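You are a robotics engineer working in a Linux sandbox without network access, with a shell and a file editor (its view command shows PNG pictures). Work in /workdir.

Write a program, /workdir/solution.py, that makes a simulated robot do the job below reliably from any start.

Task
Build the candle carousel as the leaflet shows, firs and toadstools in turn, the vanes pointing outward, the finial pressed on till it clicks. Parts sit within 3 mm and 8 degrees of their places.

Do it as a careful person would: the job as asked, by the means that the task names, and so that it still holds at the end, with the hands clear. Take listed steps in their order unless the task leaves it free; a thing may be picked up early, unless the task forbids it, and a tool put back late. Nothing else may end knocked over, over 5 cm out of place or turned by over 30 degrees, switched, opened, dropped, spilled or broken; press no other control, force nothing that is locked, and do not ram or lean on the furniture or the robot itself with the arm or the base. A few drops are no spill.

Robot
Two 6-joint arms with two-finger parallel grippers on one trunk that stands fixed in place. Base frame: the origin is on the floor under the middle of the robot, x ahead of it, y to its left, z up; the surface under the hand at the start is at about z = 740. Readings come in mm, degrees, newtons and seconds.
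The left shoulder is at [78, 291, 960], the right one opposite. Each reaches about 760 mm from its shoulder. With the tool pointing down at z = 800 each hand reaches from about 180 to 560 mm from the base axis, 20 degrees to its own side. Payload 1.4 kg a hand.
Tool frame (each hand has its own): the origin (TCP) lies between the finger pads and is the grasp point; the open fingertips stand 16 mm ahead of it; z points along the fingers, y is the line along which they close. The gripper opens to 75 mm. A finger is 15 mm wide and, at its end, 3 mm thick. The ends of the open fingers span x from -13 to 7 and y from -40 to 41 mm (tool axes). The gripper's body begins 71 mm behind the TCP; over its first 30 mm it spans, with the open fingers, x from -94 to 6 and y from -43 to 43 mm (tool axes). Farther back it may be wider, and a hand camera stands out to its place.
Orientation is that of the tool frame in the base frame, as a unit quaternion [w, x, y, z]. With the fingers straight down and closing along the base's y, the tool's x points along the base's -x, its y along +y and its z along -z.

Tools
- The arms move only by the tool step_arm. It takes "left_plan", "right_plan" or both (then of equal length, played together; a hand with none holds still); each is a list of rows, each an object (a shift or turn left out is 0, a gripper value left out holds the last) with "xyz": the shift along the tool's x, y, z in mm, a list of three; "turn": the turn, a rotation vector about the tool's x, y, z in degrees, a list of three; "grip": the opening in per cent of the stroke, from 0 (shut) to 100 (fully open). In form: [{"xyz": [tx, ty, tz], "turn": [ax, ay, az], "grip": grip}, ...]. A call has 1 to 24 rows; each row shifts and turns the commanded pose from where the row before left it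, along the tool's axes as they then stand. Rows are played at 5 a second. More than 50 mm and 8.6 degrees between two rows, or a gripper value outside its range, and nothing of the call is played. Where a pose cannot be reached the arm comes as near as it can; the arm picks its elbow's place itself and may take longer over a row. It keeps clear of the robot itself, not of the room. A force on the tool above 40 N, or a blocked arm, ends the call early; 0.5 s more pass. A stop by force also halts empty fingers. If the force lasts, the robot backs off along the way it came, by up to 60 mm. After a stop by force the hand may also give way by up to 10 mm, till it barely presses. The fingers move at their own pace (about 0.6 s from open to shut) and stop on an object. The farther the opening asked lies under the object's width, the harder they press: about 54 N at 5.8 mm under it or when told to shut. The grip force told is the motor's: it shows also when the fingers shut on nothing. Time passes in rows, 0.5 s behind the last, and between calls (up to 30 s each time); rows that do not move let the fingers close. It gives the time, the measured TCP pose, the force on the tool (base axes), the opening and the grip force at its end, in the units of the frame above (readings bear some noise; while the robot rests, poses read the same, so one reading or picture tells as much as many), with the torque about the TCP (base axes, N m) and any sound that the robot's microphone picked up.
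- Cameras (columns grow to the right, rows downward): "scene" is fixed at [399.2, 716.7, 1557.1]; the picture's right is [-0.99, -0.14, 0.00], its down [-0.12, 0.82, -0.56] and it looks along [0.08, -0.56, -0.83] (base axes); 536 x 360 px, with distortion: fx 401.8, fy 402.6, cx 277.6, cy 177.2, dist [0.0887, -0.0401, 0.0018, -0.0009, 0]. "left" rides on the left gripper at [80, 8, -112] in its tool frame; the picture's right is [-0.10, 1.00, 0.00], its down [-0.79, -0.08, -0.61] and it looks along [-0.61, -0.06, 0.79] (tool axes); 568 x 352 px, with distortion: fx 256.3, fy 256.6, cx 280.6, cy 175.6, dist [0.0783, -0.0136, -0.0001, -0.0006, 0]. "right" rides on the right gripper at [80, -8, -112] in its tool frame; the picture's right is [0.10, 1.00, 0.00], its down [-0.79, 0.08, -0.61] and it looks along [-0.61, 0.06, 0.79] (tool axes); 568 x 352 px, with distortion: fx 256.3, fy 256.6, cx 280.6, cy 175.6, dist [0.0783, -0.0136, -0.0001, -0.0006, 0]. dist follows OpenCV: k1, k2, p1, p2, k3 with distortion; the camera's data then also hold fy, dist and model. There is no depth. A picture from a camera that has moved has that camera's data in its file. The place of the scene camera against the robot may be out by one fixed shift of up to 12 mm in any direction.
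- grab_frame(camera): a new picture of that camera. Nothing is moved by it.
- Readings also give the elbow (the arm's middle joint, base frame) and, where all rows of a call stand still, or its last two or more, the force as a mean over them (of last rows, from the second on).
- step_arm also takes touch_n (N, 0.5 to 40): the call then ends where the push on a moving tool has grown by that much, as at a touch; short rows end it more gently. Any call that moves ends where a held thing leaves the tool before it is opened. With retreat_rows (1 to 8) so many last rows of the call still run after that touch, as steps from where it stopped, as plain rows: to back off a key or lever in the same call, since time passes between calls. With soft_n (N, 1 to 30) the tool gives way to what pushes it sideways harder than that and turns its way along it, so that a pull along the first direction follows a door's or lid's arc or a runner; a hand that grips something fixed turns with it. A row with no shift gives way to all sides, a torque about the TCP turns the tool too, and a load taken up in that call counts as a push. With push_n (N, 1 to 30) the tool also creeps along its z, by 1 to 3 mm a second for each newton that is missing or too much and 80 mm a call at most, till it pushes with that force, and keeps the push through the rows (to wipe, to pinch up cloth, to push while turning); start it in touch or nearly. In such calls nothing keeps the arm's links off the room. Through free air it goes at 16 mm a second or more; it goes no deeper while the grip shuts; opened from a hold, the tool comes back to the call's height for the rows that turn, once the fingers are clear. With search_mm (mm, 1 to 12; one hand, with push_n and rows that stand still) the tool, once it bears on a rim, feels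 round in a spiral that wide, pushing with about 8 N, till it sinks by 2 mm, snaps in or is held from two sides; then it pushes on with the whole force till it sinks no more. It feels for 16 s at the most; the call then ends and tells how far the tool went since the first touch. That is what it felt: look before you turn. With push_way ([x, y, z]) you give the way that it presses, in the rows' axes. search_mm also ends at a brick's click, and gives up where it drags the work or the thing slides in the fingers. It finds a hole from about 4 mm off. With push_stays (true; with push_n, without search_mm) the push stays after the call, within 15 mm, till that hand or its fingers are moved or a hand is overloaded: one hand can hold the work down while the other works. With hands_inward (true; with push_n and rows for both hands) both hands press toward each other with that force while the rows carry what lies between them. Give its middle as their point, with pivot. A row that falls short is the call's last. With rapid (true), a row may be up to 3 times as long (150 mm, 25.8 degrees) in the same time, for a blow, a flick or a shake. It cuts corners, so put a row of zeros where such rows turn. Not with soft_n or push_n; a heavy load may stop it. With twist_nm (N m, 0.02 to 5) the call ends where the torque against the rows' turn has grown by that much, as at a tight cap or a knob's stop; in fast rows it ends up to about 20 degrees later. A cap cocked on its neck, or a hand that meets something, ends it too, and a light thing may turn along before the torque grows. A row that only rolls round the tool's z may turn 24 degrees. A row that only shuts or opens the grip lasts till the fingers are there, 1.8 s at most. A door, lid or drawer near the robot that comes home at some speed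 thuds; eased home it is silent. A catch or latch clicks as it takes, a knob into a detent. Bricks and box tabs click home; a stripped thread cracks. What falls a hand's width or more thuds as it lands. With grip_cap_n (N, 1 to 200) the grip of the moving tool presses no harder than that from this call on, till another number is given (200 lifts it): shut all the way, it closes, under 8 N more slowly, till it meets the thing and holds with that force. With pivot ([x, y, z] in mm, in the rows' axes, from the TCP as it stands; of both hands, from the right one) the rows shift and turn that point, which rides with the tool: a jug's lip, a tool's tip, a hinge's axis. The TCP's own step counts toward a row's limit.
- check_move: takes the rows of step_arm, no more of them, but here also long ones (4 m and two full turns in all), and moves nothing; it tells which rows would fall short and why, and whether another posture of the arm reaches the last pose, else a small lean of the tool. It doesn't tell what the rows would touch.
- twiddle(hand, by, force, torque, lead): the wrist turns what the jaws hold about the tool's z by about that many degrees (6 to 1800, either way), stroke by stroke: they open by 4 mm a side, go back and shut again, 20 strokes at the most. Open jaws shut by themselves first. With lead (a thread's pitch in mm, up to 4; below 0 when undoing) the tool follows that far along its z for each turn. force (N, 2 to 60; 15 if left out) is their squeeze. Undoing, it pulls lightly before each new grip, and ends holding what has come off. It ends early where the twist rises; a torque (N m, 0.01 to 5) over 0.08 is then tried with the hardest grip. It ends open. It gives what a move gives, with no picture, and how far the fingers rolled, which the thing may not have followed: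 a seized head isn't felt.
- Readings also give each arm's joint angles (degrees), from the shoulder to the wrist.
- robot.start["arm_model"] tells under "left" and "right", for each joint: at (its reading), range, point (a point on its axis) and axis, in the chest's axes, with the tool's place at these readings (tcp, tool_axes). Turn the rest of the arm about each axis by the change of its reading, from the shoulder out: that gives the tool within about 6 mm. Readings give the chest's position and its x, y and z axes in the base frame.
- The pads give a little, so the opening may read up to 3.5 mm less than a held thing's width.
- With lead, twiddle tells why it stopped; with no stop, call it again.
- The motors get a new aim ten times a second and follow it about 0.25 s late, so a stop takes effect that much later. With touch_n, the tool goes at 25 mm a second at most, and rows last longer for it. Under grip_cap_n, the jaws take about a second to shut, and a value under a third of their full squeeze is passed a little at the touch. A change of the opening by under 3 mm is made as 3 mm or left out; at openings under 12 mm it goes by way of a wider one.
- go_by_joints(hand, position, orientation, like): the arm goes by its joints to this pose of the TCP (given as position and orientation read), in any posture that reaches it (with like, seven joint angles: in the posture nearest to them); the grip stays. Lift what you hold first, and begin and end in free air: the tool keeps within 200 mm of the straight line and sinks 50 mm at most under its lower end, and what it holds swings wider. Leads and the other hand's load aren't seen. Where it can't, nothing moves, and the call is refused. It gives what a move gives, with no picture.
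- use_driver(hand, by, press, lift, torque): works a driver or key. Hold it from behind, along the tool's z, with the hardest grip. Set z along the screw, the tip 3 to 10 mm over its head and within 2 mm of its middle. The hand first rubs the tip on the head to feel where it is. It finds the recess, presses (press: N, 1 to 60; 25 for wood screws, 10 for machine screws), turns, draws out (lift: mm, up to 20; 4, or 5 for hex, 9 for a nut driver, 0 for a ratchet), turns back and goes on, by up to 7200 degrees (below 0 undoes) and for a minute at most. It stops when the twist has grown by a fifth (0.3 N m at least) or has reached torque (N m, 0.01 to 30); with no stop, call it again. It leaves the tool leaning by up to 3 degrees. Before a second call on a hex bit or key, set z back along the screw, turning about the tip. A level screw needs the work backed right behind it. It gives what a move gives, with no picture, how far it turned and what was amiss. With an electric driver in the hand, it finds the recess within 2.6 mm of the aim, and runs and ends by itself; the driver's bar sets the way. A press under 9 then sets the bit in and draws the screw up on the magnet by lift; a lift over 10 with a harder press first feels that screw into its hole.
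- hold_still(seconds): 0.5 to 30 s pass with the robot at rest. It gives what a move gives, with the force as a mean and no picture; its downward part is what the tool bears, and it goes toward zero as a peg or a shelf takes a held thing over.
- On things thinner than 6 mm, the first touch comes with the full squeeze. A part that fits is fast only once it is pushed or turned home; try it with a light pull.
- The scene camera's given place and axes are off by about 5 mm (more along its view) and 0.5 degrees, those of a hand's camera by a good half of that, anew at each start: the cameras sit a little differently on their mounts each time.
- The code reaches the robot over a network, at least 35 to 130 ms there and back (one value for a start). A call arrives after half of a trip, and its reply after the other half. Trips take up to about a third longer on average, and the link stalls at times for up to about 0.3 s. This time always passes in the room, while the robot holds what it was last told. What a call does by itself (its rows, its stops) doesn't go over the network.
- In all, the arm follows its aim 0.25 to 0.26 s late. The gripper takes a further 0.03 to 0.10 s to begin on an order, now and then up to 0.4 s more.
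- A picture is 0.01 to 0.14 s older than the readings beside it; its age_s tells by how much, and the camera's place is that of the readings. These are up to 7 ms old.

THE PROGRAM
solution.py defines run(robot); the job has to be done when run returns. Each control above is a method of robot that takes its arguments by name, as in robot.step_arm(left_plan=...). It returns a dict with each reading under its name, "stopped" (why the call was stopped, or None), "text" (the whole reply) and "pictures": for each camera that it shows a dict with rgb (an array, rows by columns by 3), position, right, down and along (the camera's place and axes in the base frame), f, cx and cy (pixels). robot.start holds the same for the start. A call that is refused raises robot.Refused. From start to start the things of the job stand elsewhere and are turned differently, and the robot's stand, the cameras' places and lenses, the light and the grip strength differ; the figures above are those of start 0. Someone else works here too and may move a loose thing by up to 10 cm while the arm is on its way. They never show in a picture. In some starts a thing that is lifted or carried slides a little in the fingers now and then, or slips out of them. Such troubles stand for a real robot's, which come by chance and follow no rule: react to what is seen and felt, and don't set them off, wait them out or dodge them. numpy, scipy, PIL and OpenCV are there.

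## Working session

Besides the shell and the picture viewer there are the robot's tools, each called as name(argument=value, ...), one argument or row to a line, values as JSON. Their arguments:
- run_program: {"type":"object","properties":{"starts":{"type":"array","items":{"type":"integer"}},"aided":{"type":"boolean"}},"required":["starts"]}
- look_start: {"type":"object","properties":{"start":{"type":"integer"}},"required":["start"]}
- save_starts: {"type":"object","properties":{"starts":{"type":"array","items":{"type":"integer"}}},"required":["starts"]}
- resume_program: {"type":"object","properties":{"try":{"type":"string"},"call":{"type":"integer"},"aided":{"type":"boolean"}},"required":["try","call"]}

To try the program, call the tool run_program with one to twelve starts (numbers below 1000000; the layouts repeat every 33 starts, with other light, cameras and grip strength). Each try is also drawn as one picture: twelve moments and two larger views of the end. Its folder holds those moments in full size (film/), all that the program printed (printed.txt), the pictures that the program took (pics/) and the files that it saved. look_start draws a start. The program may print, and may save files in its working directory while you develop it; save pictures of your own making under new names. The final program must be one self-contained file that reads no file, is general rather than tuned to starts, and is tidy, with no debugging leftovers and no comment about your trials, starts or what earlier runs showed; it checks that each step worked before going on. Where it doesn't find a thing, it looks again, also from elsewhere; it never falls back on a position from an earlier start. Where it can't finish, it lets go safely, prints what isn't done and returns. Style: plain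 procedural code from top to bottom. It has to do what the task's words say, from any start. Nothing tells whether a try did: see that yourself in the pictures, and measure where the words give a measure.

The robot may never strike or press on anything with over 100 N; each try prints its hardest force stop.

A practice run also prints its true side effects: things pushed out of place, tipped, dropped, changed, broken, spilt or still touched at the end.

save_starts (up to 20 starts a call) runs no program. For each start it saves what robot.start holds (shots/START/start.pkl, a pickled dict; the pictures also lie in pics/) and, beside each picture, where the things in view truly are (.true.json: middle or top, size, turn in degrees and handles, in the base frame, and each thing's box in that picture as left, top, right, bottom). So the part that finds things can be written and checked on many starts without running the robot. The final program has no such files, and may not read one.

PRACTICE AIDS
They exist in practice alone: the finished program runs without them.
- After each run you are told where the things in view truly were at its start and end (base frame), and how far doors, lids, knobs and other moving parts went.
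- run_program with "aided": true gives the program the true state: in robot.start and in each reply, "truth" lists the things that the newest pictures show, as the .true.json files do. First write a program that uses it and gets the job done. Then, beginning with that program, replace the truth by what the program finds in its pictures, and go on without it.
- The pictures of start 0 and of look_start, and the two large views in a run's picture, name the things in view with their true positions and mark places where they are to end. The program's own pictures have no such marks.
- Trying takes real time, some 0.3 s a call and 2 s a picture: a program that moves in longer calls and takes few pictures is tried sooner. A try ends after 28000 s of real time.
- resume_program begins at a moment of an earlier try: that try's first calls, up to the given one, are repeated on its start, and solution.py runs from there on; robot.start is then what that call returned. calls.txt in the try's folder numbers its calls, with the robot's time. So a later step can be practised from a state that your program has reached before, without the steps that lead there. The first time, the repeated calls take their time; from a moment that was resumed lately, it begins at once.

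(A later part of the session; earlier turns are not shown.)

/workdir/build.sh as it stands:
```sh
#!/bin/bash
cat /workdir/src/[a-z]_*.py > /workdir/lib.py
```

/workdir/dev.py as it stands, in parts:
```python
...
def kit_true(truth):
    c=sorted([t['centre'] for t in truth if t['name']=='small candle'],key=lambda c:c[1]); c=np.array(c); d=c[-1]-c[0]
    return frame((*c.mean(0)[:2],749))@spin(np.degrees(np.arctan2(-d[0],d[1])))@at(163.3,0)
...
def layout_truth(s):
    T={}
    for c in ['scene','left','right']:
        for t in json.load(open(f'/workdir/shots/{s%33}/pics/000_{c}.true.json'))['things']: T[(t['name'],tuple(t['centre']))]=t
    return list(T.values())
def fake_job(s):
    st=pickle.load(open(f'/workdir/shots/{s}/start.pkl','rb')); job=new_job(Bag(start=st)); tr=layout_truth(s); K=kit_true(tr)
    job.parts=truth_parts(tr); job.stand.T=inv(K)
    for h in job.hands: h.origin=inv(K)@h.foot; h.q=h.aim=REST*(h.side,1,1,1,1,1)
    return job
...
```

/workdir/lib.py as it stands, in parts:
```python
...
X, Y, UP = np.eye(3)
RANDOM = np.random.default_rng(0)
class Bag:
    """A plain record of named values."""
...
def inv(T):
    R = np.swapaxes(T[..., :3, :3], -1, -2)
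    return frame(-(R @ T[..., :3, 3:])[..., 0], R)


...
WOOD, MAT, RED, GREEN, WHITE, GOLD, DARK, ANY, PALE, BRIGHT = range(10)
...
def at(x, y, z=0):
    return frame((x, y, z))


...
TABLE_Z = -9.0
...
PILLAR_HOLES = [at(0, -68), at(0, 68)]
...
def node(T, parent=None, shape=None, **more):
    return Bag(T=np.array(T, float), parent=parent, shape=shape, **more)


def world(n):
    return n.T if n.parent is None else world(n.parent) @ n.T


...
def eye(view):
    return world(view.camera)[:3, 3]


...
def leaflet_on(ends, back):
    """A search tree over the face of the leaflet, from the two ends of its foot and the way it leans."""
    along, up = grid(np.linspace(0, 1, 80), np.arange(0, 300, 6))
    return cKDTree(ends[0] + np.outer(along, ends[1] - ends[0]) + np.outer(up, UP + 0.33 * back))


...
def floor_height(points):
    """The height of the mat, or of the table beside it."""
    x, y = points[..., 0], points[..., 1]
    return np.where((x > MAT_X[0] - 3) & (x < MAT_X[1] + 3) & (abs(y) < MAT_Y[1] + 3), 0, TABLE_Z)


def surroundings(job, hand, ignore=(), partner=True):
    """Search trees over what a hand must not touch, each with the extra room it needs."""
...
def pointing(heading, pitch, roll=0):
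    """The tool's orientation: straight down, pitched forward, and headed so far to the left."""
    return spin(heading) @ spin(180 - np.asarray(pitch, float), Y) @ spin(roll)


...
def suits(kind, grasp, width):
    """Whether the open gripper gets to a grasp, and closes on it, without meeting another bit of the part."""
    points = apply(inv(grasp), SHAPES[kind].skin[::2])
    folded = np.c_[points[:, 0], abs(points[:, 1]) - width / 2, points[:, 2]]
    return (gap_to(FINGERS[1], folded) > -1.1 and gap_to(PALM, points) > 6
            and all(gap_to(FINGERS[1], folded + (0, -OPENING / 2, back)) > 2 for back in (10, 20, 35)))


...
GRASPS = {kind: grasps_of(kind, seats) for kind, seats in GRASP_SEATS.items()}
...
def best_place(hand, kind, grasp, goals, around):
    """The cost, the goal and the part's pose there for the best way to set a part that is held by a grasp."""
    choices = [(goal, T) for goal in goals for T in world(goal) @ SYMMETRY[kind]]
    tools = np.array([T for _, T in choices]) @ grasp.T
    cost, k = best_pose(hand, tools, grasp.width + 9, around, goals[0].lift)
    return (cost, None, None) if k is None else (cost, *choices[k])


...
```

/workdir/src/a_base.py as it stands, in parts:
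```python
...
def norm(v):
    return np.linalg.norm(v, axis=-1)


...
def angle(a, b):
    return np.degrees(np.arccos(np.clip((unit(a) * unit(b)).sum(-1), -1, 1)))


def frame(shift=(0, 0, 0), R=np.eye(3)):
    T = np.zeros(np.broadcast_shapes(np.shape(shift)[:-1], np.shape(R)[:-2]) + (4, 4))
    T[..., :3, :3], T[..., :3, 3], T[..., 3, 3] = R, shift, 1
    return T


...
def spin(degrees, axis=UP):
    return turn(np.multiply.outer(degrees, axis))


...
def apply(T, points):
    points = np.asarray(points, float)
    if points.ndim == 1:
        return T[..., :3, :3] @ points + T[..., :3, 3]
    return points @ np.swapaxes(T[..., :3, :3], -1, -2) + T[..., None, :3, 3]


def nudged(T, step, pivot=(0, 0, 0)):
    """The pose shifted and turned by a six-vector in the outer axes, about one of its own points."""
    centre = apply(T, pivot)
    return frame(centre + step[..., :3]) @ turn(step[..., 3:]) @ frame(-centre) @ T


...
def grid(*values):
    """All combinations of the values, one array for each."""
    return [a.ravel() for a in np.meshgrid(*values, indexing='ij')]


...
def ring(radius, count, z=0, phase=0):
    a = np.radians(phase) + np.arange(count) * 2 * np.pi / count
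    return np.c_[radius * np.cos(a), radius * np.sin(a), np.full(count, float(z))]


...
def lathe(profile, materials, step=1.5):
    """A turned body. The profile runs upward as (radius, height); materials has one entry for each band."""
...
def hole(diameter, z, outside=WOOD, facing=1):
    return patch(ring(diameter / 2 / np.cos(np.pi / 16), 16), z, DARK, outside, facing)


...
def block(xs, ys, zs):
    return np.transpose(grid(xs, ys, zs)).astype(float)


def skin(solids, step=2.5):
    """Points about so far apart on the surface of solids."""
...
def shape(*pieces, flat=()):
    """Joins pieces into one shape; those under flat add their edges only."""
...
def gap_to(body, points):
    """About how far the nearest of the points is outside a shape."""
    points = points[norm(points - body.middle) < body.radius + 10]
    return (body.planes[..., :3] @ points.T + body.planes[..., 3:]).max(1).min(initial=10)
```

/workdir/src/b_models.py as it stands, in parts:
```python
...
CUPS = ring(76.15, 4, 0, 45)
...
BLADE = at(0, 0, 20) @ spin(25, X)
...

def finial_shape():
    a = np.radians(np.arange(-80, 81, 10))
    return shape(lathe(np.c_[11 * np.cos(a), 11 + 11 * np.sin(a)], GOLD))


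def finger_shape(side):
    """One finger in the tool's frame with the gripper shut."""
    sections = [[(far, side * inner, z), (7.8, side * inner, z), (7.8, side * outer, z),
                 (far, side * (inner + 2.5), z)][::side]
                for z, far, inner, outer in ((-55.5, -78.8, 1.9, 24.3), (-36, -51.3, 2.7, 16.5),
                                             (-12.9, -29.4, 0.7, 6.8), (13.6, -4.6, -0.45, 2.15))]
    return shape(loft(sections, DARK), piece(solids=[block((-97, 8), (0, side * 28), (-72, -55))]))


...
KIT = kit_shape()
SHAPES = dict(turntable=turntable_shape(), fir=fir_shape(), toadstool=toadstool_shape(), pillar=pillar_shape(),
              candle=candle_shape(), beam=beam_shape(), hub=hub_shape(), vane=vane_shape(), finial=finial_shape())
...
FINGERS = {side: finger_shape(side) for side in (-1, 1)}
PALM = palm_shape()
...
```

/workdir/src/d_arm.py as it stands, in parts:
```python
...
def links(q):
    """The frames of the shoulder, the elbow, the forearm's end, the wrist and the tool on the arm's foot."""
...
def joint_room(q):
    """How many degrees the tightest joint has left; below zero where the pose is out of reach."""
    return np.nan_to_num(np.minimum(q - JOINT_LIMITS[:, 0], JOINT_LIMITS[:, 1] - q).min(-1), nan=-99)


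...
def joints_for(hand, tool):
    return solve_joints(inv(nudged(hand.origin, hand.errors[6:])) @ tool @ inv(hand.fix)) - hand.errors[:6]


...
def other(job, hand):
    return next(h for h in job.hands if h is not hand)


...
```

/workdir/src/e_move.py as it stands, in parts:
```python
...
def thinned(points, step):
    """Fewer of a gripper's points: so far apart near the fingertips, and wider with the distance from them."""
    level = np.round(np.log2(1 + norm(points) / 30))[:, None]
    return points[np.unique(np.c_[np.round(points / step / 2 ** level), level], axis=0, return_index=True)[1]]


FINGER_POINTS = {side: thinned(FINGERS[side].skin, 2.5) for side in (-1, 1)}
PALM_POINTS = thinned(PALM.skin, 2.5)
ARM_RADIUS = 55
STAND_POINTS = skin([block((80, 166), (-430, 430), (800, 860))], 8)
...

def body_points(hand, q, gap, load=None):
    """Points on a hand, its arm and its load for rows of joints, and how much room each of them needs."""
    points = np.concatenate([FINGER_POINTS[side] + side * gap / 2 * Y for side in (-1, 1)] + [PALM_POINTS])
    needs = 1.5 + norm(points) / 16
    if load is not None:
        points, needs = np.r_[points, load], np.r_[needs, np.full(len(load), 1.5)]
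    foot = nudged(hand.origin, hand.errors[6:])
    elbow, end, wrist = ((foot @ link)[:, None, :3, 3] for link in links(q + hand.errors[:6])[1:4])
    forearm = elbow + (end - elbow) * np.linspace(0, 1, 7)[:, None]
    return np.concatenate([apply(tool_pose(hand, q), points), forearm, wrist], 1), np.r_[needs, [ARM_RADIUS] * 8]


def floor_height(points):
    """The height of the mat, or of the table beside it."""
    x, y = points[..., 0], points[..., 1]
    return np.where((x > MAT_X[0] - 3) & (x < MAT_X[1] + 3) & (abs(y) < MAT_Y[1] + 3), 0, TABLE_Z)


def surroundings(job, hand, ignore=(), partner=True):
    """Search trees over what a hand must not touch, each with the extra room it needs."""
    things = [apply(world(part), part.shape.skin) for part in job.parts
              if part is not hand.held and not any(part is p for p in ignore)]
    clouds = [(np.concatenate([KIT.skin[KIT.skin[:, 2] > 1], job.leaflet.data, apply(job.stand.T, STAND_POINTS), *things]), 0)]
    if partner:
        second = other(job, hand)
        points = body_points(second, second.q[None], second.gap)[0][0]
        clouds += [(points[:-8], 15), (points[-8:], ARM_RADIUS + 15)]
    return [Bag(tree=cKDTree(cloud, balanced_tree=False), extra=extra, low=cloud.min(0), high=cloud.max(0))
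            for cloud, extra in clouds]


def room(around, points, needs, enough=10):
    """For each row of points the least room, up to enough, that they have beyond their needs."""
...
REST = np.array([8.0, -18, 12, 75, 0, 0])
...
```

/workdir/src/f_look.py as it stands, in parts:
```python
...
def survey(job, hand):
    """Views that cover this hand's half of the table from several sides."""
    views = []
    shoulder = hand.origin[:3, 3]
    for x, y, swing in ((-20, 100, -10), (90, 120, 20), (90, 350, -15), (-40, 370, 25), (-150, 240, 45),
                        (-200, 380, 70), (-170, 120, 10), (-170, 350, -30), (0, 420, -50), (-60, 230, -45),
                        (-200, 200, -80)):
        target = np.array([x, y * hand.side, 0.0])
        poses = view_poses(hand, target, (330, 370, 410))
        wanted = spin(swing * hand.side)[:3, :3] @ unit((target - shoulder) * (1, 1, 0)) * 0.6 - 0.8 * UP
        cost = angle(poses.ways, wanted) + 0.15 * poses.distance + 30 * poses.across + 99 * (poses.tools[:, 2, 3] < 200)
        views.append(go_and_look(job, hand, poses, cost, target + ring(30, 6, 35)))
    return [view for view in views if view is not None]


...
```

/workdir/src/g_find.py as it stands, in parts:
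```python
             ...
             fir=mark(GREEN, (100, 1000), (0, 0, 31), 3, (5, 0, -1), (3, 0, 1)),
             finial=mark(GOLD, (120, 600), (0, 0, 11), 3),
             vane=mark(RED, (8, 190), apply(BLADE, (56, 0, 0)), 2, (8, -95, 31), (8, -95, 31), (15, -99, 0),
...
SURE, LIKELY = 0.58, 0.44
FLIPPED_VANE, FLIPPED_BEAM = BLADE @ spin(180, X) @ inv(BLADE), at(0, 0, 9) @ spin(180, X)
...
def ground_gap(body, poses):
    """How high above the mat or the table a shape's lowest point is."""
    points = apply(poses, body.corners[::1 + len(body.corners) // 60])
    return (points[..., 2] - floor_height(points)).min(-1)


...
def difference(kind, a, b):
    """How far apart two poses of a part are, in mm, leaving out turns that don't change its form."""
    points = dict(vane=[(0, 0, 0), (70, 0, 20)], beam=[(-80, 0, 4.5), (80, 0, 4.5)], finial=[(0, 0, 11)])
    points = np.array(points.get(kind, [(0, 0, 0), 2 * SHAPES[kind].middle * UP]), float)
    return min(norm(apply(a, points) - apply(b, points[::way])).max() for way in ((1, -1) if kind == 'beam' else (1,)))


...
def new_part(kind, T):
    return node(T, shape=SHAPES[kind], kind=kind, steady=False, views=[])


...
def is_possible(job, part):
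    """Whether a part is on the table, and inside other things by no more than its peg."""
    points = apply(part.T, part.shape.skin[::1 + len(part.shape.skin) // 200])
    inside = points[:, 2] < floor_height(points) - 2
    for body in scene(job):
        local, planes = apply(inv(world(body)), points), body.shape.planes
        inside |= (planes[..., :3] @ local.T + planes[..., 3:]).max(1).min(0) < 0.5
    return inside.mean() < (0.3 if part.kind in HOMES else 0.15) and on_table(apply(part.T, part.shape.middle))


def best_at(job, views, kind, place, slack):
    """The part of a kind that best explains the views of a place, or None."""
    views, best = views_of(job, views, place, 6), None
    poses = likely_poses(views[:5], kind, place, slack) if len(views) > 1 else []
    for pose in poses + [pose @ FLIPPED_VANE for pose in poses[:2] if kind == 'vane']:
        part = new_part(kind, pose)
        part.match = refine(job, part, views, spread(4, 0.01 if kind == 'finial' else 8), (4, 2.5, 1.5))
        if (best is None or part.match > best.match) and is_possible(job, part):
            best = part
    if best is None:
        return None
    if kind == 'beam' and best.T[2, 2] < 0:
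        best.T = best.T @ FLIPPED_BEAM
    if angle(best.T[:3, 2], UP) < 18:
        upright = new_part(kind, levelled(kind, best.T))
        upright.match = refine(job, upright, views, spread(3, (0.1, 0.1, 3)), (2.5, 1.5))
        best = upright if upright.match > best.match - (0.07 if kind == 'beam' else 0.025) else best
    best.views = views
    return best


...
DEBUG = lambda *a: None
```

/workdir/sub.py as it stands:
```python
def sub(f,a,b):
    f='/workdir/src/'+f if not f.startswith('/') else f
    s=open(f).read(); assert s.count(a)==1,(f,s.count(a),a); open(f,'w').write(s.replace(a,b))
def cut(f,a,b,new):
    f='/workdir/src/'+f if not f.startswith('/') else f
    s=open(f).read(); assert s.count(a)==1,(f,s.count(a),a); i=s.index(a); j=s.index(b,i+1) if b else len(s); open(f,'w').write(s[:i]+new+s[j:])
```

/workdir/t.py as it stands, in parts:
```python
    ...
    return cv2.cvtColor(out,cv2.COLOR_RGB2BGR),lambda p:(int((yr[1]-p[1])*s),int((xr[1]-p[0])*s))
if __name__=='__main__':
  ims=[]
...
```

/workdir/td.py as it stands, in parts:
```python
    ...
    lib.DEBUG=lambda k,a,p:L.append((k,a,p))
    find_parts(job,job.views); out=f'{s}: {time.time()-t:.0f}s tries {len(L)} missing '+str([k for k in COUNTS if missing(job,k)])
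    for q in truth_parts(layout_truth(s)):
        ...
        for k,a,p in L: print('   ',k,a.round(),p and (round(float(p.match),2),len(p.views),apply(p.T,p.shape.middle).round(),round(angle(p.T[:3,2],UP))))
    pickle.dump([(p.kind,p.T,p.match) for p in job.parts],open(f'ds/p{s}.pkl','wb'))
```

View /workdir/v/a.png

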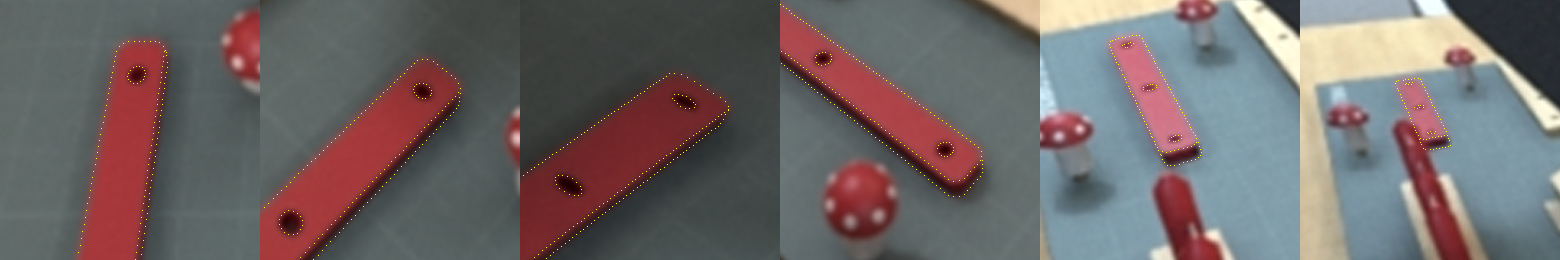

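```bash
cd /workdir; export OMP_NUM_THREADS=1 OPENBLAS_NUM_THREADS=1; python3 - <<'E'
from sub import *
sub('g_find.py','''    if angle(best.T[:3, 2], UP) < 18:''','''    if angle(best.T[:3, 2], UP) < 22:''')
sub('g_find.py','''        best = upright if upright.match > best.match - (0.07 if kind == 'beam' else 0.025) else best
''','''        lies_flat = kind == 'beam' and upright.match > SURE and abs(ground_gap(upright.shape, upright.T)) < 1.5
        best = upright if lies_flat or upright.match > best.match - 0.025 else best
''')
sub('g_find.py','''    inside = points[:, 2] < floor_height(points) - 2
''','''    inside = (points[:, 2] < floor_height(points) - 2) | (job.leaflet.query(points)[0] < 12)
''')
sub('f_look.py',"(-200, 200, -80)):","(-200, 200, -80), (-225, 20, 20)):")
sub('/workdir/dev.py',"job.stand.T=inv(K)\n","job.stand.T=inv(K); job.leaflet=leaflet_on(block(200, (-380, 380), TABLE_Z), X)\n")
E
./build.sh; cat > t2.py <<'E'
from dev import *
from collections import Counter
print(Counter((int(round(kit_true(layout_truth(s))[0,3])),int(round(kit_true(layout_truth(s))[1,3]))) for s in range(33)))
def job_at(x,y):
    job=fake_job(0); K=at(x,y,749); job.stand.T=inv(K)
    for h in job.hands: h.origin=inv(K)@h.foot
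    job.parts=[]; return job
for x,y in ((387,66),(437,166),(437,16),(487,-34),(487,166),(537,-34),(537,66),(537,166),(587,16),(587,66)):
  job=job_at(x,y); print(x,y)
  for kind in ('fir','vane'):
    for h in job.hands:
      row=[]
      for a in range(0,360,30):
        if kind=='fir':
            tt=new_part('turntable',at(0,0,7.8)@spin(a)); S=[node(at(*p[:2],26.3),tt,lift=20) for p in ring(33,4)]
            job.parts=[tt]+[new_part(('fir','toadstool')[k%2],world(S[k])) for k in (1,2,3)]
        else:
            hub=new_part('hub',at(0,0,138)@spin(a)); S=[node(spin(60*k)@at(28,0,11),hub,lift=25) for k in range(6)]
            job.parts=[hub,new_part('beam',at(0,0,112.5)@spin(90))]+[new_part('pillar',T@at(0,0,4.7)) for T in PILLAR_HOLES]+[new_part('vane',world(s)) for s in S[1:]]
        ar=surroundings(job,h,partner=False); best=(99,None)
        for g in GRASPS[kind]:
            if g.cost<best[0]: best=min(best,(g.cost+best_place(h,kind,g,S[:1],ar)[0],g),key=lambda b:b[0])
        row.append('   -  ' if best[1] is None else f'{best[0]:3.0f}/{angle(best[1].T[:3,2],-UP):2.0f}')
      print('  ',kind.ljust(4),h.name[0],' '.join(row),flush=True)
E
time python3 t2.py
```

```text
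Counter({(437, 66): 4, (537, 16): 4, (487, 66): 3, (537, 66): 3, (587, 16): 2, (537, 166): 2, (487, 116): 2, (537, -34): 2, (487, 16): 2, (437, 116): 2, (387, 166): 1, (487, 166): 1, (437, 166): 1, (587, 66): 1, (537, 116): 1, (487, -34): 1, (538, 76): 1})
387 66
   fir  l   3/ 0   3/ 0   4/ 0   4/ 0   5/10   6/20   5/ 0   4/ 0   4/ 0   3/ 0   3/ 0   4/ 0
   fir  r   6/20  15/30  21/20   6/30   6/20   5/10   5/ 0   6/10   6/20   5/ 0   5/10   5/10
   vane l  14/65  12/65  12/65  14/74  13/10  12/10  14/10  12/ 0  14/ 0  15/32  14/10  14/10
   vane r  15/38  15/38  16/46  13/65  12/65  12/65  13/82  12/74  13/82  15/32  16/25  15/27
437 166
   fir  l   3/ 0   3/ 0   4/ 0   4/ 0   5/ 0   6/10   5/10   5/ 0   4/ 0   3/ 0   3/ 0   3/ 0
   fir  r  13/60    -      -      -    11/60   9/60   9/50   8/40   7/40   8/60   9/60  10/60
   vane l  14/10  13/65  12/65  12/ 0  14/10  12/10  13/10  15/10  12/ 0  13/10  15/10  14/10
   vane r    -      -      -      -    12/65  12/65  12/71  11/82  12/82  15/32  16/27    -  
437 16
   fir  l   6/30   5/10   5/ 0   4/ 0   5/10   6/30   5/ 0   4/ 0   5/ 0   6/10   9/30  17/10
   fir  r   6/20    -    17/20   6/20   5/10   5/10   5/ 0   6/20   6/20   5/ 0   5/10   5/10
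   vane l  14/65  12/65  12/65  13/71  12/71  12/82  15/32  16/27  15/27  15/32  15/38  16/46
   vane r  15/38  16/46  20/46  12/65  12/65  12/65  13/74  12/78  14/86  15/27  16/25  15/27
487 -34
   fir  l  11/30   9/40   8/40   6/30   6/20   6/30   6/20   6/20   8/40  11/60    -      -  
   fir  r   9/30    -     9/30   6/30   6/20   5/10   5/10   6/30   5/10   5/10   6/20   6/20
   vane l  16/65  12/65  12/65  12/71  12/78  12/82  15/32  16/27  15/27  15/38  16/46    -  
   vane r  15/38  16/46  17/65  12/65  12/65  12/65  12/71  12/78  15/38  15/27  16/25  15/32
487 166
   fir  l   8/ 0   5/ 0   4/ 0   4/ 0   5/ 0   6/10   6/20   5/ 0   4/ 0   4/ 0   5/ 0   9/ 0
   fir  r    -      -      -      -    10/60   9/60   9/50   8/40   7/40   8/60   9/60  10/60
   vane l  16/46  13/65  12/65  12/65  14/78  12/74  15/54  15/32  16/25  15/27  15/38  15/38
   vane r    -      -      -      -    12/65  12/65  12/71  11/82  12/86  14/94    -      -  
537 -34
   fir  l    -    11/60  10/60   8/50   8/40   8/40   8/40   9/60  10/60  11/60    -      -  
   fir  r  19/30    -    25/30  10/30  10/40   6/30   6/20   6/30   6/20   7/30   9/40  10/40
   vane l    -    12/65  12/65  12/71  11/78  12/82  14/90  15/27  17/38  17/46    -      -  
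   vane r  16/46    -      -    12/65  12/65  12/67  11/78  12/82  15/38  15/27  16/25  15/38
537 66
   fir  l  22/30   8/40   7/40   7/40   6/20   6/20   6/20   6/30   6/30   7/40  11/30    -  
   fir  r    -      -      -    13/60  10/60   9/60   8/50   7/40   8/40   9/60   9/60  11/60
   vane l    -    12/65  12/65  12/65  11/74  12/82  15/46  15/27  16/25  15/32  16/46  20/46
   vane r    -      -      -    16/65  12/65  12/65  11/74  12/82  12/86  15/27    -    24/46
537 166
   fir  l  19/20   7/40   6/20   5/10   5/ 0   6/10   6/20   5/ 0   5/10   6/30   7/40  18/30
   fir  r    -      -      -      -    12/60   9/60   9/50   8/40   8/40   8/60   9/60  12/60
   vane l  18/46  13/65  12/65  12/65  13/82  12/74  15/82  15/32  16/25  15/27  15/38  16/46
   vane r    -      -      -      -    12/65  12/65  11/71  11/86  12/86  13/94  17/106    -  
587 16
   fir  l    -    11/60  10/60   9/60   8/60   8/40   8/60   9/60  10/60  11/60    -      -  
   fir  r    -      -      -    12/60  10/60   9/50   8/60   8/40   8/60   9/60  10/60  11/60
   vane l    -    13/65  12/65  12/67  11/78  12/82  14/90  15/27    -    22/46    -      -  
   vane r    -      -      -    16/65  12/65  12/67  11/78  12/82  13/90  16/32    -      -  
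587 66
   fir  l    -    11/60  10/60   9/60   7/40   8/40   8/40   8/40   9/60  11/60    -      -  
   fir  r    -      -      -      -    10/60   9/60   8/40   8/40   8/40   9/60   9/60  13/60
   vane l    -    12/65  12/65  12/65  11/74  12/82  13/86  15/27  16/25  17/46  20/46    -  
   vane r    -      -      -      -    12/65  12/65  11/74  12/86  12/90  16/38    -      -  
real	6m53.779s
user	6m49.304s
sys	0m0.152s
```

```bash
cd /workdir; export OMP_NUM_THREADS=1 OPENBLAS_NUM_THREADS=1; df -h /workdir | tail -1; du -sh runs; cat > src/h_plan.py <<'E'


# ---------------------------------------------------------------- ways to hold the parts
# A set of grasps has the tool's poses on the part (T), the part's width between the fingers, and a cost for each.

OPENING, RELEASE, BACK_OFF = 14.0, 9.0, 45.0
ROUND = spin(np.arange(0, 360, 10))
SYMMETRY = dict({kind: ROUND for kind in SHAPES}, beam=np.array([np.eye(4), spin(180), FLIPPED_BEAM, FLIPPED_BEAM @ spin(180)]),
                vane=spin([0]))


def suits(kind, grasp, width):
    """Whether the open gripper gets to a grasp, and closes on it, without meeting another bit of the part."""
    points = apply(inv(grasp), SHAPES[kind].skin[::2])
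    folded = np.c_[points[:, 0], abs(points[:, 1]) - width / 2, points[:, 2]]
    return (gap_to(FINGERS[1], folded) > -1.1 and gap_to(PALM, points) > 6
            and all(gap_to(FINGERS[1], folded + (0, -OPENING / 2, back)) > 2 for back in (10, 20, 35)))


def grasp_set(rows):
    return Bag(**dict(zip(('T', 'width', 'cost'), map(np.array, zip(*rows)))))


def grasps_at(kind, spots):
    """The grasps that close along the y axis of the spots, from all round that axis and at several depths."""
    return grasp_set([(T, width, cost + 0.5 * abs(depth - depths[0])) for spot, width, cost, depths in spots
                      for pitch, depth in zip(*grid(range(-180, 180, 10), depths))
                      for T in [spot @ pointing(0, pitch) @ at(0, 0, -depth)] if suits(kind, T, width)])


def both_ways(spot, *rest):
    return [(spot, *rest), (spot @ spin(180), *rest)]


SPOTS = dict(
    turntable=[(at(0, 0, 68), 13.8, 0, (2,)), (at(0, 0, 125), 5.7, 6, (2,))],
    fir=[(at(0, 0, 19), 24.4, 0, (6, 10)), (at(0, 0, 30.5), 20.4, 8, (7,)), (at(0, 0, 10.5), 11.6, 4, (8, 11))],
    toadstool=[(at(0, 0, 29), 24.8, 0, (2, 8)), (at(0, 0, 16), 14, 0, (6, 10))],
    pillar=[(at(0, 0, 62), 15.1, 0, (2, 8)), (at(0, 0, 102), 15.9, 5, (3, 8))],
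    candle=[(at(0, 0, 45), 13.8, 0, (2, 8)), (at(0, 0, 12), 13.8, 8, (2, 8))],
    beam=[(at(x, 0, 4.5), 18, abs(x) / 12, (10.5, 8)) for x in (-45, -25, 25, 45)]
    + [(at(x, 0, 4.5) @ spin(90, X), 9, 6, (5,)) for x in (-40, 40)],
    hub=[(at(0, 0, 33), 12, 0, (7, 10)), (at(-26, 0, 18) @ spin(90, X), 12, 8, (5,)),
         (at(-26, 0, 18) @ spin(-90, X), 12, 8, (5,))],
    vane=both_ways(at(0, 0, 20.5), 11.6, 0, (10, 8))
    + [s for x, cost, depths in ((30, 4, (8, 12)), (58, 7, (8, 13, 18))) for s in both_ways(BLADE @ at(x, 0) @ spin(90, X), 2, cost, depths)]
    + both_ways(BLADE @ at(62, 0), 36, 16, (8, 11)),
    finial=[(at(0, 0, BALL), 22, 0, (6, 9))])
GRASPS = {kind: grasps_at(kind, spots) for kind, spots in SPOTS.items()}
AXLES = dict(turntable=GRASPS['turntable'], hub=grasps_at('hub', [(at(0, 0, 35), 11.2, 0, (9,)), (at(0, 0, 44), 5.2, 3, (10,))]))


def hold_of(hand):
    return grasp_set([(inv(hand.held.T), hand.width, 0)])


# ---------------------------------------------------------------- choosing how to take, to pass and to set a part

SWAP_COST, TOO_DEAR = 22, 70


def strain(hand, q):
    """A cost for joints that are near their limits, near the robot's body or where something went wrong before."""
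    cost = 0.4 * np.maximum(0, 14 - joint_room(q)) + 0.02 * abs(q[..., 4]) + 0.02 * abs(q[..., 5])
    cost += 0.5 * np.maximum(0, -28 - q[..., 1]) + 0.8 * np.maximum(0, -48 - q[..., 2])
    return cost + sum(15 * np.exp(-(norm(q - bad) / 20) ** 2) for bad in hand.shunned)


def tightness(spare):
    return np.where(spare > 0, 12 / (1 + np.maximum(spare, 0)) - 1, np.inf)


def pose_costs(hand, tools, gaps, around, lift, slack=0, load=None):
    """Costs of tool poses that the open hand enters along its fingers and leaves upward.

    There is a row of poses for each gap. The cost is infinite where a pose won't do or its row has better ones.
    """
    costs, spare = np.full(tools.shape[:2], np.inf), np.full(tools.shape[:2], 10.0)
    q = np.zeros(tools.shape[:2] + (4, 6))
    near = joint_room(joints_for(hand, tools)) > -2 * slack
    T = tools[near]
    q[near] = joints_for(hand, np.stack([T, T @ at(0, 0, -15), at(0, 0, lift) @ T, T @ at(0, 0, -BACK_OFF)], 1))
    near[near] = joint_room(q[near]).min(1) > -2 * slack
    costs[near] = strain(hand, q[near]).max(1)
    for stations, stride, keep in (((0,), 12, 60), ((0, 2, 3), 5, 12), ((0,), 1, 4), ((1, 2, 3), 2, 2)):
        total = costs + tightness(spare)
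        np.put_along_axis(costs, np.argsort(total, 1)[:, keep:], np.inf, 1)
        rows, columns = np.nonzero(np.isfinite(costs + total))
        for station, first in zip(*grid(stations, range(0, len(rows), 150))):
            some = rows[first:first + 150], columns[first:first + 150]
            points = body_points(hand, q[(*some, station)], gaps[some[0]], load, stride)
            spare[some] = np.minimum(spare[some], room(around, *points) + slack)
    return costs + tightness(spare)


def best_poses(hand, poses, grasps, opening, around, lift, slack=0, load=None):
    """For each grasp the cost and the index of the best one of a part's poses."""
    costs = pose_costs(hand, poses @ grasps.T[:, None], grasps.width + opening, around, lift, slack, load)
    return costs.min(1), costs.argmin(1)


def seat_poses(kind, seats):
    return np.concatenate([world(seat) @ SYMMETRY[kind] for seat in seats])


def takes_from(kind, T, width):
    """How the other hand may take a part that is held so: costs, and poses on the part, for each grasp and spin."""
    grasps = GRASPS[kind]
    takes = SYMMETRY[kind][::1 + len(SYMMETRY[kind]) // 13] @ grasps.T[:, None]
    fingers = [FINGERS[side].skin + (0, side * gap / 2, -back) for side in (-1, 1) for gap, back in
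               ((width, 0), (width + RELEASE, 0), (width + RELEASE, 20))]
    giver = cKDTree(np.concatenate([*fingers, thinned(PALM.skin, 1.3)]), balanced_tree=False)
    spare = np.where(angle((inv(T) @ takes)[..., :3, 2], UP) > 50, 10.0, 0)
    for opening, back, stride in ((OPENING, 0, 12), (0, 0, 3), (OPENING, 0, 3), (OPENING, 20, 6)):
        some = np.nonzero(spare > 0)
        points, needs = gripper_points(grasps.width[some[0]] + opening, stride)
        points = apply(inv(T) @ takes[some] @ at(0, 0, -back), points)
        spare[some] = np.minimum(spare[some], (giver.query(points, distance_upper_bound=40)[0] - 2 * needs).min(1, initial=10))
    return tightness(spare) + grasps.cost[:, None], takes


def meeting_tools(job, hand):
    """Many poses of a tool in the free air between the two arms, all well within its reach."""
    places = apply(job.stand.T, RANDOM.uniform((300, -110, 930), (470, 110, 1100), (40000, 3)))
    tools = frame(places, Rotation.random(len(places), random_state=RANDOM).as_matrix())
    return tools[joint_room(joints_for(hand, tools)) > 6]


def meeting(job, kind, giver, T, width, take, take_width, arounds):
    """The cost and the giver's tool pose of the best place to pass a part from one grasp to another."""
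    taker = other(job, giver)
    tools = np.array([giver.meetings, giver.meetings @ inv(T) @ take])
    q = [joints_for(hand, poses) for hand, poses in zip((giver, taker), tools)]
    costs = np.where(joint_room(q[1]) > 4, strain(giver, q[0]) + strain(taker, q[1]), np.inf)
    best = np.argsort(costs)[:min(12, np.isfinite(costs).sum())]
    if not len(best):
        return np.inf, None
    load = apply(inv(T), SHAPES[kind].corners)
    costs = sum(pose_costs(hand, poses[best, None], np.full(len(best), gap + OPENING), arounds[hand], 0, -5, load)[:, 0]
                for hand, poses, gap, load in zip((giver, taker), tools, (width, take_width), (load, None)))
    a, b = (body_points(hand, joints[best], 0, None, 12) for hand, joints in zip((giver, taker), q))
    apart = norm(a[0][:, :, None] - b[0][:, None]) - a[1][:, None] - b[1]
    costs[np.minimum(apart[:, -8:].min((1, 2)), apart[:, :, -8:].min((1, 2))) < 15] = np.inf
    return costs.min() / 2, tools[0, best[costs.argmin()]]


def best_swap(job, kind, giver, T, width, endings, arounds, limit, twice):
    """The best change of hands after which a part can be set, at once or with a second change, or None."""
    taker, widths = other(job, giver), GRASPS[kind].width
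    costs, takes = takes_from(kind, T, width)
    best, tries = Bag(cost=limit), 0
    totals = SWAP_COST + costs + (SWAP_COST + endings[giver].min() if twice else endings[taker][:, None])
    order = np.argsort((totals + twice * RANDOM.uniform(0, 10, costs.shape)).ravel())
    for k, j in zip(*np.unravel_index(order, costs.shape)):
        if not totals[k, j] < best.cost - 1 or tries > (5 if twice else 12):
            break
        tries += 1
        cost, tool = meeting(job, kind, giver, T, width, takes[k, j], widths[k], arounds)
        cost += SWAP_COST + costs[k, j] + (0 if twice else endings[taker][k])
        if twice and cost < best.cost:
            back = best_swap(job, kind, taker, takes[k, j], widths[k], endings, arounds, best.cost - cost, False)
            cost += back.cost if back else np.inf
        if cost < best.cost:
            best = Bag(cost=cost, tool=tool, T=takes[k, j], width=widths[k])
    return best if best.cost < limit else None


def endings_for(job, kind, seats, arounds):
    """For each hand and grasp, what it costs to set a part on the best of the seats."""
    return {hand: GRASPS[kind].cost + best_poses(hand, seat_poses(kind, seats), GRASPS[kind], RELEASE, arounds[hand],
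                                                 seats[0].depth + 10)[0] for hand in job.hands}


def plan_pick(job, parts, seats):
    """The part, the hand and the grasp with which one of the seats is filled most easily, or None."""
    kind, grasps = parts[0].kind, GRASPS[parts[0].kind]
    arounds = {hand: surroundings(job, hand, partner=False) for hand in job.hands}
    endings, picks = endings_for(job, kind, seats, arounds), []
    for part, hand in ((part, hand) for part in parts for hand in job.hands):
        around = surroundings(job, hand, [part], partner=False)
        costs, spins = best_poses(hand, world(part) @ SYMMETRY[kind], grasps, OPENING, around, 35)
        picks += [Bag(part=part, hand=hand, T=SYMMETRY[kind][spins[k]] @ grasps.T[k], width=grasps.width[k],
                      first=costs[k] + grasps.cost[k] / 2, cost=costs[k] + endings[hand][k], swaps=0)
                  for k in np.nonzero(np.isfinite(costs))[0]]
    least = min(costs.min() for costs in endings.values())
    DEBUG('picks', len(picks), {h.name: (np.isfinite(e).sum(), e.min().round()) for h, e in endings.items()})  #DEV
    for twice, count in ((False, 12), (True, 3)):
        for pick in sorted(picks, key=lambda pick: pick.first + RANDOM.uniform(0, 4))[:count]:
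            limit = min(2 * TOO_DEAR, *[p.cost for p in picks]) - pick.first
            if limit > (1 + twice) * SWAP_COST + least + 8:
                swap = best_swap(job, kind, pick.hand, pick.T, pick.width, endings, arounds, limit, twice)
                if swap:
                    pick.cost, pick.swaps = pick.first + swap.cost, 1 + twice
    return min((pick for pick in picks if pick.cost < np.inf), key=lambda pick: pick.cost, default=None)


def plan_seating(job, hand, seats):
    """The cost, the seat and the part's pose on it for the best way to set what a hand holds."""
    kind, around = hand.held.kind, surroundings(job, hand, partner=False)
    poses = seat_poses(kind, seats)
    cost, k = best_poses(hand, poses, hold_of(hand), RELEASE, around, seats[0].depth + 10, slack=1.2)
    return Bag(cost=cost[0], seat=seats[k[0] * len(seats) // len(poses)], T=poses[k[0]])


def plan_swap(job, hand, seats, limit):
    kind, hold = hand.held.kind, hold_of(hand)
    arounds = {h: surroundings(job, h, [hand.held], partner=False) for h in job.hands}
    endings = endings_for(job, kind, seats, arounds)
    return (best_swap(job, kind, hand, hold.T[0], hand.width, endings, arounds, limit, False)
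            or best_swap(job, kind, hand, hold.T[0], hand.width, endings, arounds, limit, True))
E
python3 - <<'E'
from sub import *
cut('e_move.py','def body_points','def floor_height','''def gripper_points(gap, stride=1):
    """Points on a gripper with one gap or several, and how much room each of them needs."""
    return GRIPPER[::stride, :3] + np.multiply.outer(gap, GRIPPER[::stride, 3:] / 2 * Y), 1.5 + norm(GRIPPER[::stride, :3]) / 16


def body_points(hand, q, gap, load=None, stride=1):
    """Points on a hand, its load and (the last eight) its arm for rows of joints, and the room that each needs."""
    points, needs = gripper_points(gap, stride)
    load = np.zeros((0, 3)) if load is None else load[::stride]
    _, elbow, end, wrist, tool = (nudged(hand.origin, hand.errors[6:]) @ link for link in links(q + hand.errors[:6]))
    forearm = elbow[:, None, :3, 3] + (end - elbow)[:, None, :3, 3] * np.linspace(0, 1, 7)[:, None]
    return (np.concatenate([apply(tool @ hand.fix, points), apply(tool @ hand.fix, load), forearm, wrist[:, None, :3, 3]], 1),
            np.r_[needs, [1.5] * len(load), [ARM_RADIUS] * 8])


''')
sub('e_move.py','''FINGER_POINTS = {side: thinned(FINGERS[side].skin, 2.5) for side in (-1, 1)}
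PALM_POINTS = thinned(PALM.skin, 2.5)
''','''GRIPPER = RANDOM.permutation([(*point, side) for side, body in ((-1, FINGERS[-1]), (1, FINGERS[1]), (0, PALM))
                              for point in thinned(body.skin, 2.5)])
''')
sub('e_move.py','if part is not hand.held and not any(part is p for p in ignore)]','if part is not hand.held and part not in ignore]')
sub('d_arm.py',"greys=[","shunned=[], greys=[")
cut('b_models.py','def finial_shape','def finger_shape','''BALL = 10.7


def finial_shape():
    a = np.radians(np.arange(-76, 85, 10))
    return shape(lathe(np.c_[11 * np.cos(a), BALL + 11 * np.sin(a)], GOLD), hole(5.2, 0, GOLD, -1))


''')
sub('g_find.py','(0, 0, 11), 3)','(0, 0, BALL), 3)')
sub('g_find.py','finial=[(0, 0, 11)]','finial=[(0, 0, BALL)]')
E
./build.sh; cat > tp.py <<'E'
from dev import *
print(len(GRIPPER),{k:len(g.T) for k,g in GRASPS.items()},{k:len(g.T) for k,g in AXLES.items()})
def offline(s):
    job,V=pickle.load(open(f'/workdir/ds/{s}.pkl','rb')); job=Bag(**vars(job)); job.hands=[Bag(**vars(h)) for h in job.hands]; job.kit=node(np.eye(4),shape=KIT)
    job.parts=[new_part(k,T) for k,T,m in pickle.load(open(f'ds/p{s}.pkl','rb'))]
    job.leaflet=leaflet_on(block(230,(-380,380),TABLE_Z),X)
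    for h in job.hands: h.shunned=[]; h.q=h.aim=REST*(h.side,1,1,1,1,1); h.meetings=meeting_tools(job,h); h.fix=np.eye(4)
    return job
def seat(T,parent,depth): return node(T,parent,depth=depth)
if __name__=='__main__':
 for s in map(int,sys.argv[1:]):
    job=offline(s); out=f'{s} {job.stand.T[:2,3].round()}:'; t=time.time(); done={}
    for kind in ('turntable','fir','toadstool','pillar','candle','beam','hub','vane','finial'):
        tt,hub=done.get('turntable'),done.get('hub')
        S=dict(turntable=lambda:[seat(at(0,0,7.8),None,21.8)],fir=lambda:[seat(frame(p),tt,7.5) for p in ring(33,4,26.3)[::2]],toadstool=lambda:[seat(frame(p),tt,7.5) for p in ring(33,4,26.3)[1::2]],
          pillar=lambda:[seat(T@at(0,0,4.7),None,13) for T in PILLAR_HOLES],candle=lambda:[seat(frame(c+17.7*UP),None,12) for c in CUPS],beam=lambda:[seat(at(0,0,112.4)@spin(90),None,45.4)],
          hub=lambda:[seat(at(0,0,137.8),None,20)],vane=lambda:[seat(spin(a)@at(28,0,10.6),hub,13.4) for a in range(0,360,60)],finial=lambda:[seat(at(0,0,39),hub,9)])[kind]()
        loose_=[p for p in job.parts if p.kind==kind]; out+=' '+kind[:3]; turns=0
        while S and loose_:
            pl=plan_pick(job,loose_,S)
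            if pl is None or pl.cost>TOO_DEAR:
                if S[0].parent is not None and turns<4:
                    a=[(160-np.degrees(np.arctan2(*world(x)[1::-1,3]))+180)%360-180 for x in S]; a=min(a,key=abs)
                    if abs(a)>15: S[0].parent.T=S[0].parent.T@spin(np.clip(a,-60,60)); out+=' T'; turns+=1; continue
                if pl is None: out+=f' FAIL({[(apply(p.T,p.shape.middle).round().tolist(),round(angle(p.T[:3,2],UP))) for p in loose_]})'; pl=Bag(part=loose_[0],cost=0,swaps=0,hand=job.hands[0],width=0)
            out+=f' {pl.hand.name[0]}{"x"*pl.swaps}{pl.cost:.0f}'; loose_.remove(pl.part); turns=0
            k=int(np.argmin([abs((160-np.degrees(np.arctan2(*world(x)[1::-1,3]))+180)%360-180) for x in S]))
            if not pl.swaps and pl.width:
                pl.hand.held=pl.part; pl.part.T=inv(pl.T); pl.hand.width=pl.width; k=S.index(plan_seating(job,pl.hand,S).seat); pl.hand.held=None
            g=S.pop(k); pl.part.T,pl.part.parent=g.T@(spin(RANDOM.uniform(0,360)) if kind in('turntable','hub') else np.eye(4)),g.parent; done[kind]=pl.part
    print(out,f'{time.time()-t:.0f}s',flush=True)
E
time python3 tp.py 27 5
```

```text
/dev/vda        252G  3.7G   78G   5% /
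1.6G	runs
1777 {'turntable': 37, 'fir': 134, 'toadstool': 111, 'pillar': 127, 'candle': 144, 'beam': 284, 'hub': 77, 'vane': 526, 'finial': 72} {'turntable': 37, 'hub': 28}
27 [-438.  -65.]: tur l1 fir l5 l7 toa l2 l4 pil l1 l1 can r0 r0 l0 l1 bea FAIL([([-147.0, 265.0, 4.0], 8)]) l0 hub l1 van r21 r21 rx36 rx44 rx45 T T T FAIL([([163.0, -165.0, 1.0], 155)]) l0 fin r9 89s
5 [-588.  -16.]: tur l1 fir l7 T l12 toa l2 T l7 pil l0 l2 can l0 r0 l8 r10 bea lx45 hub l1 van r22 r23 rx35 rx58 T T rx60 T FAIL([([70.0, -432.0, 2.0], 154)]) l0 fin T T T T FAIL([([-200.0, -340.0, 9.0], 0)]) l0 85s
real	2m56.232s
user	2m55.419s
sys	0m0.139s
```

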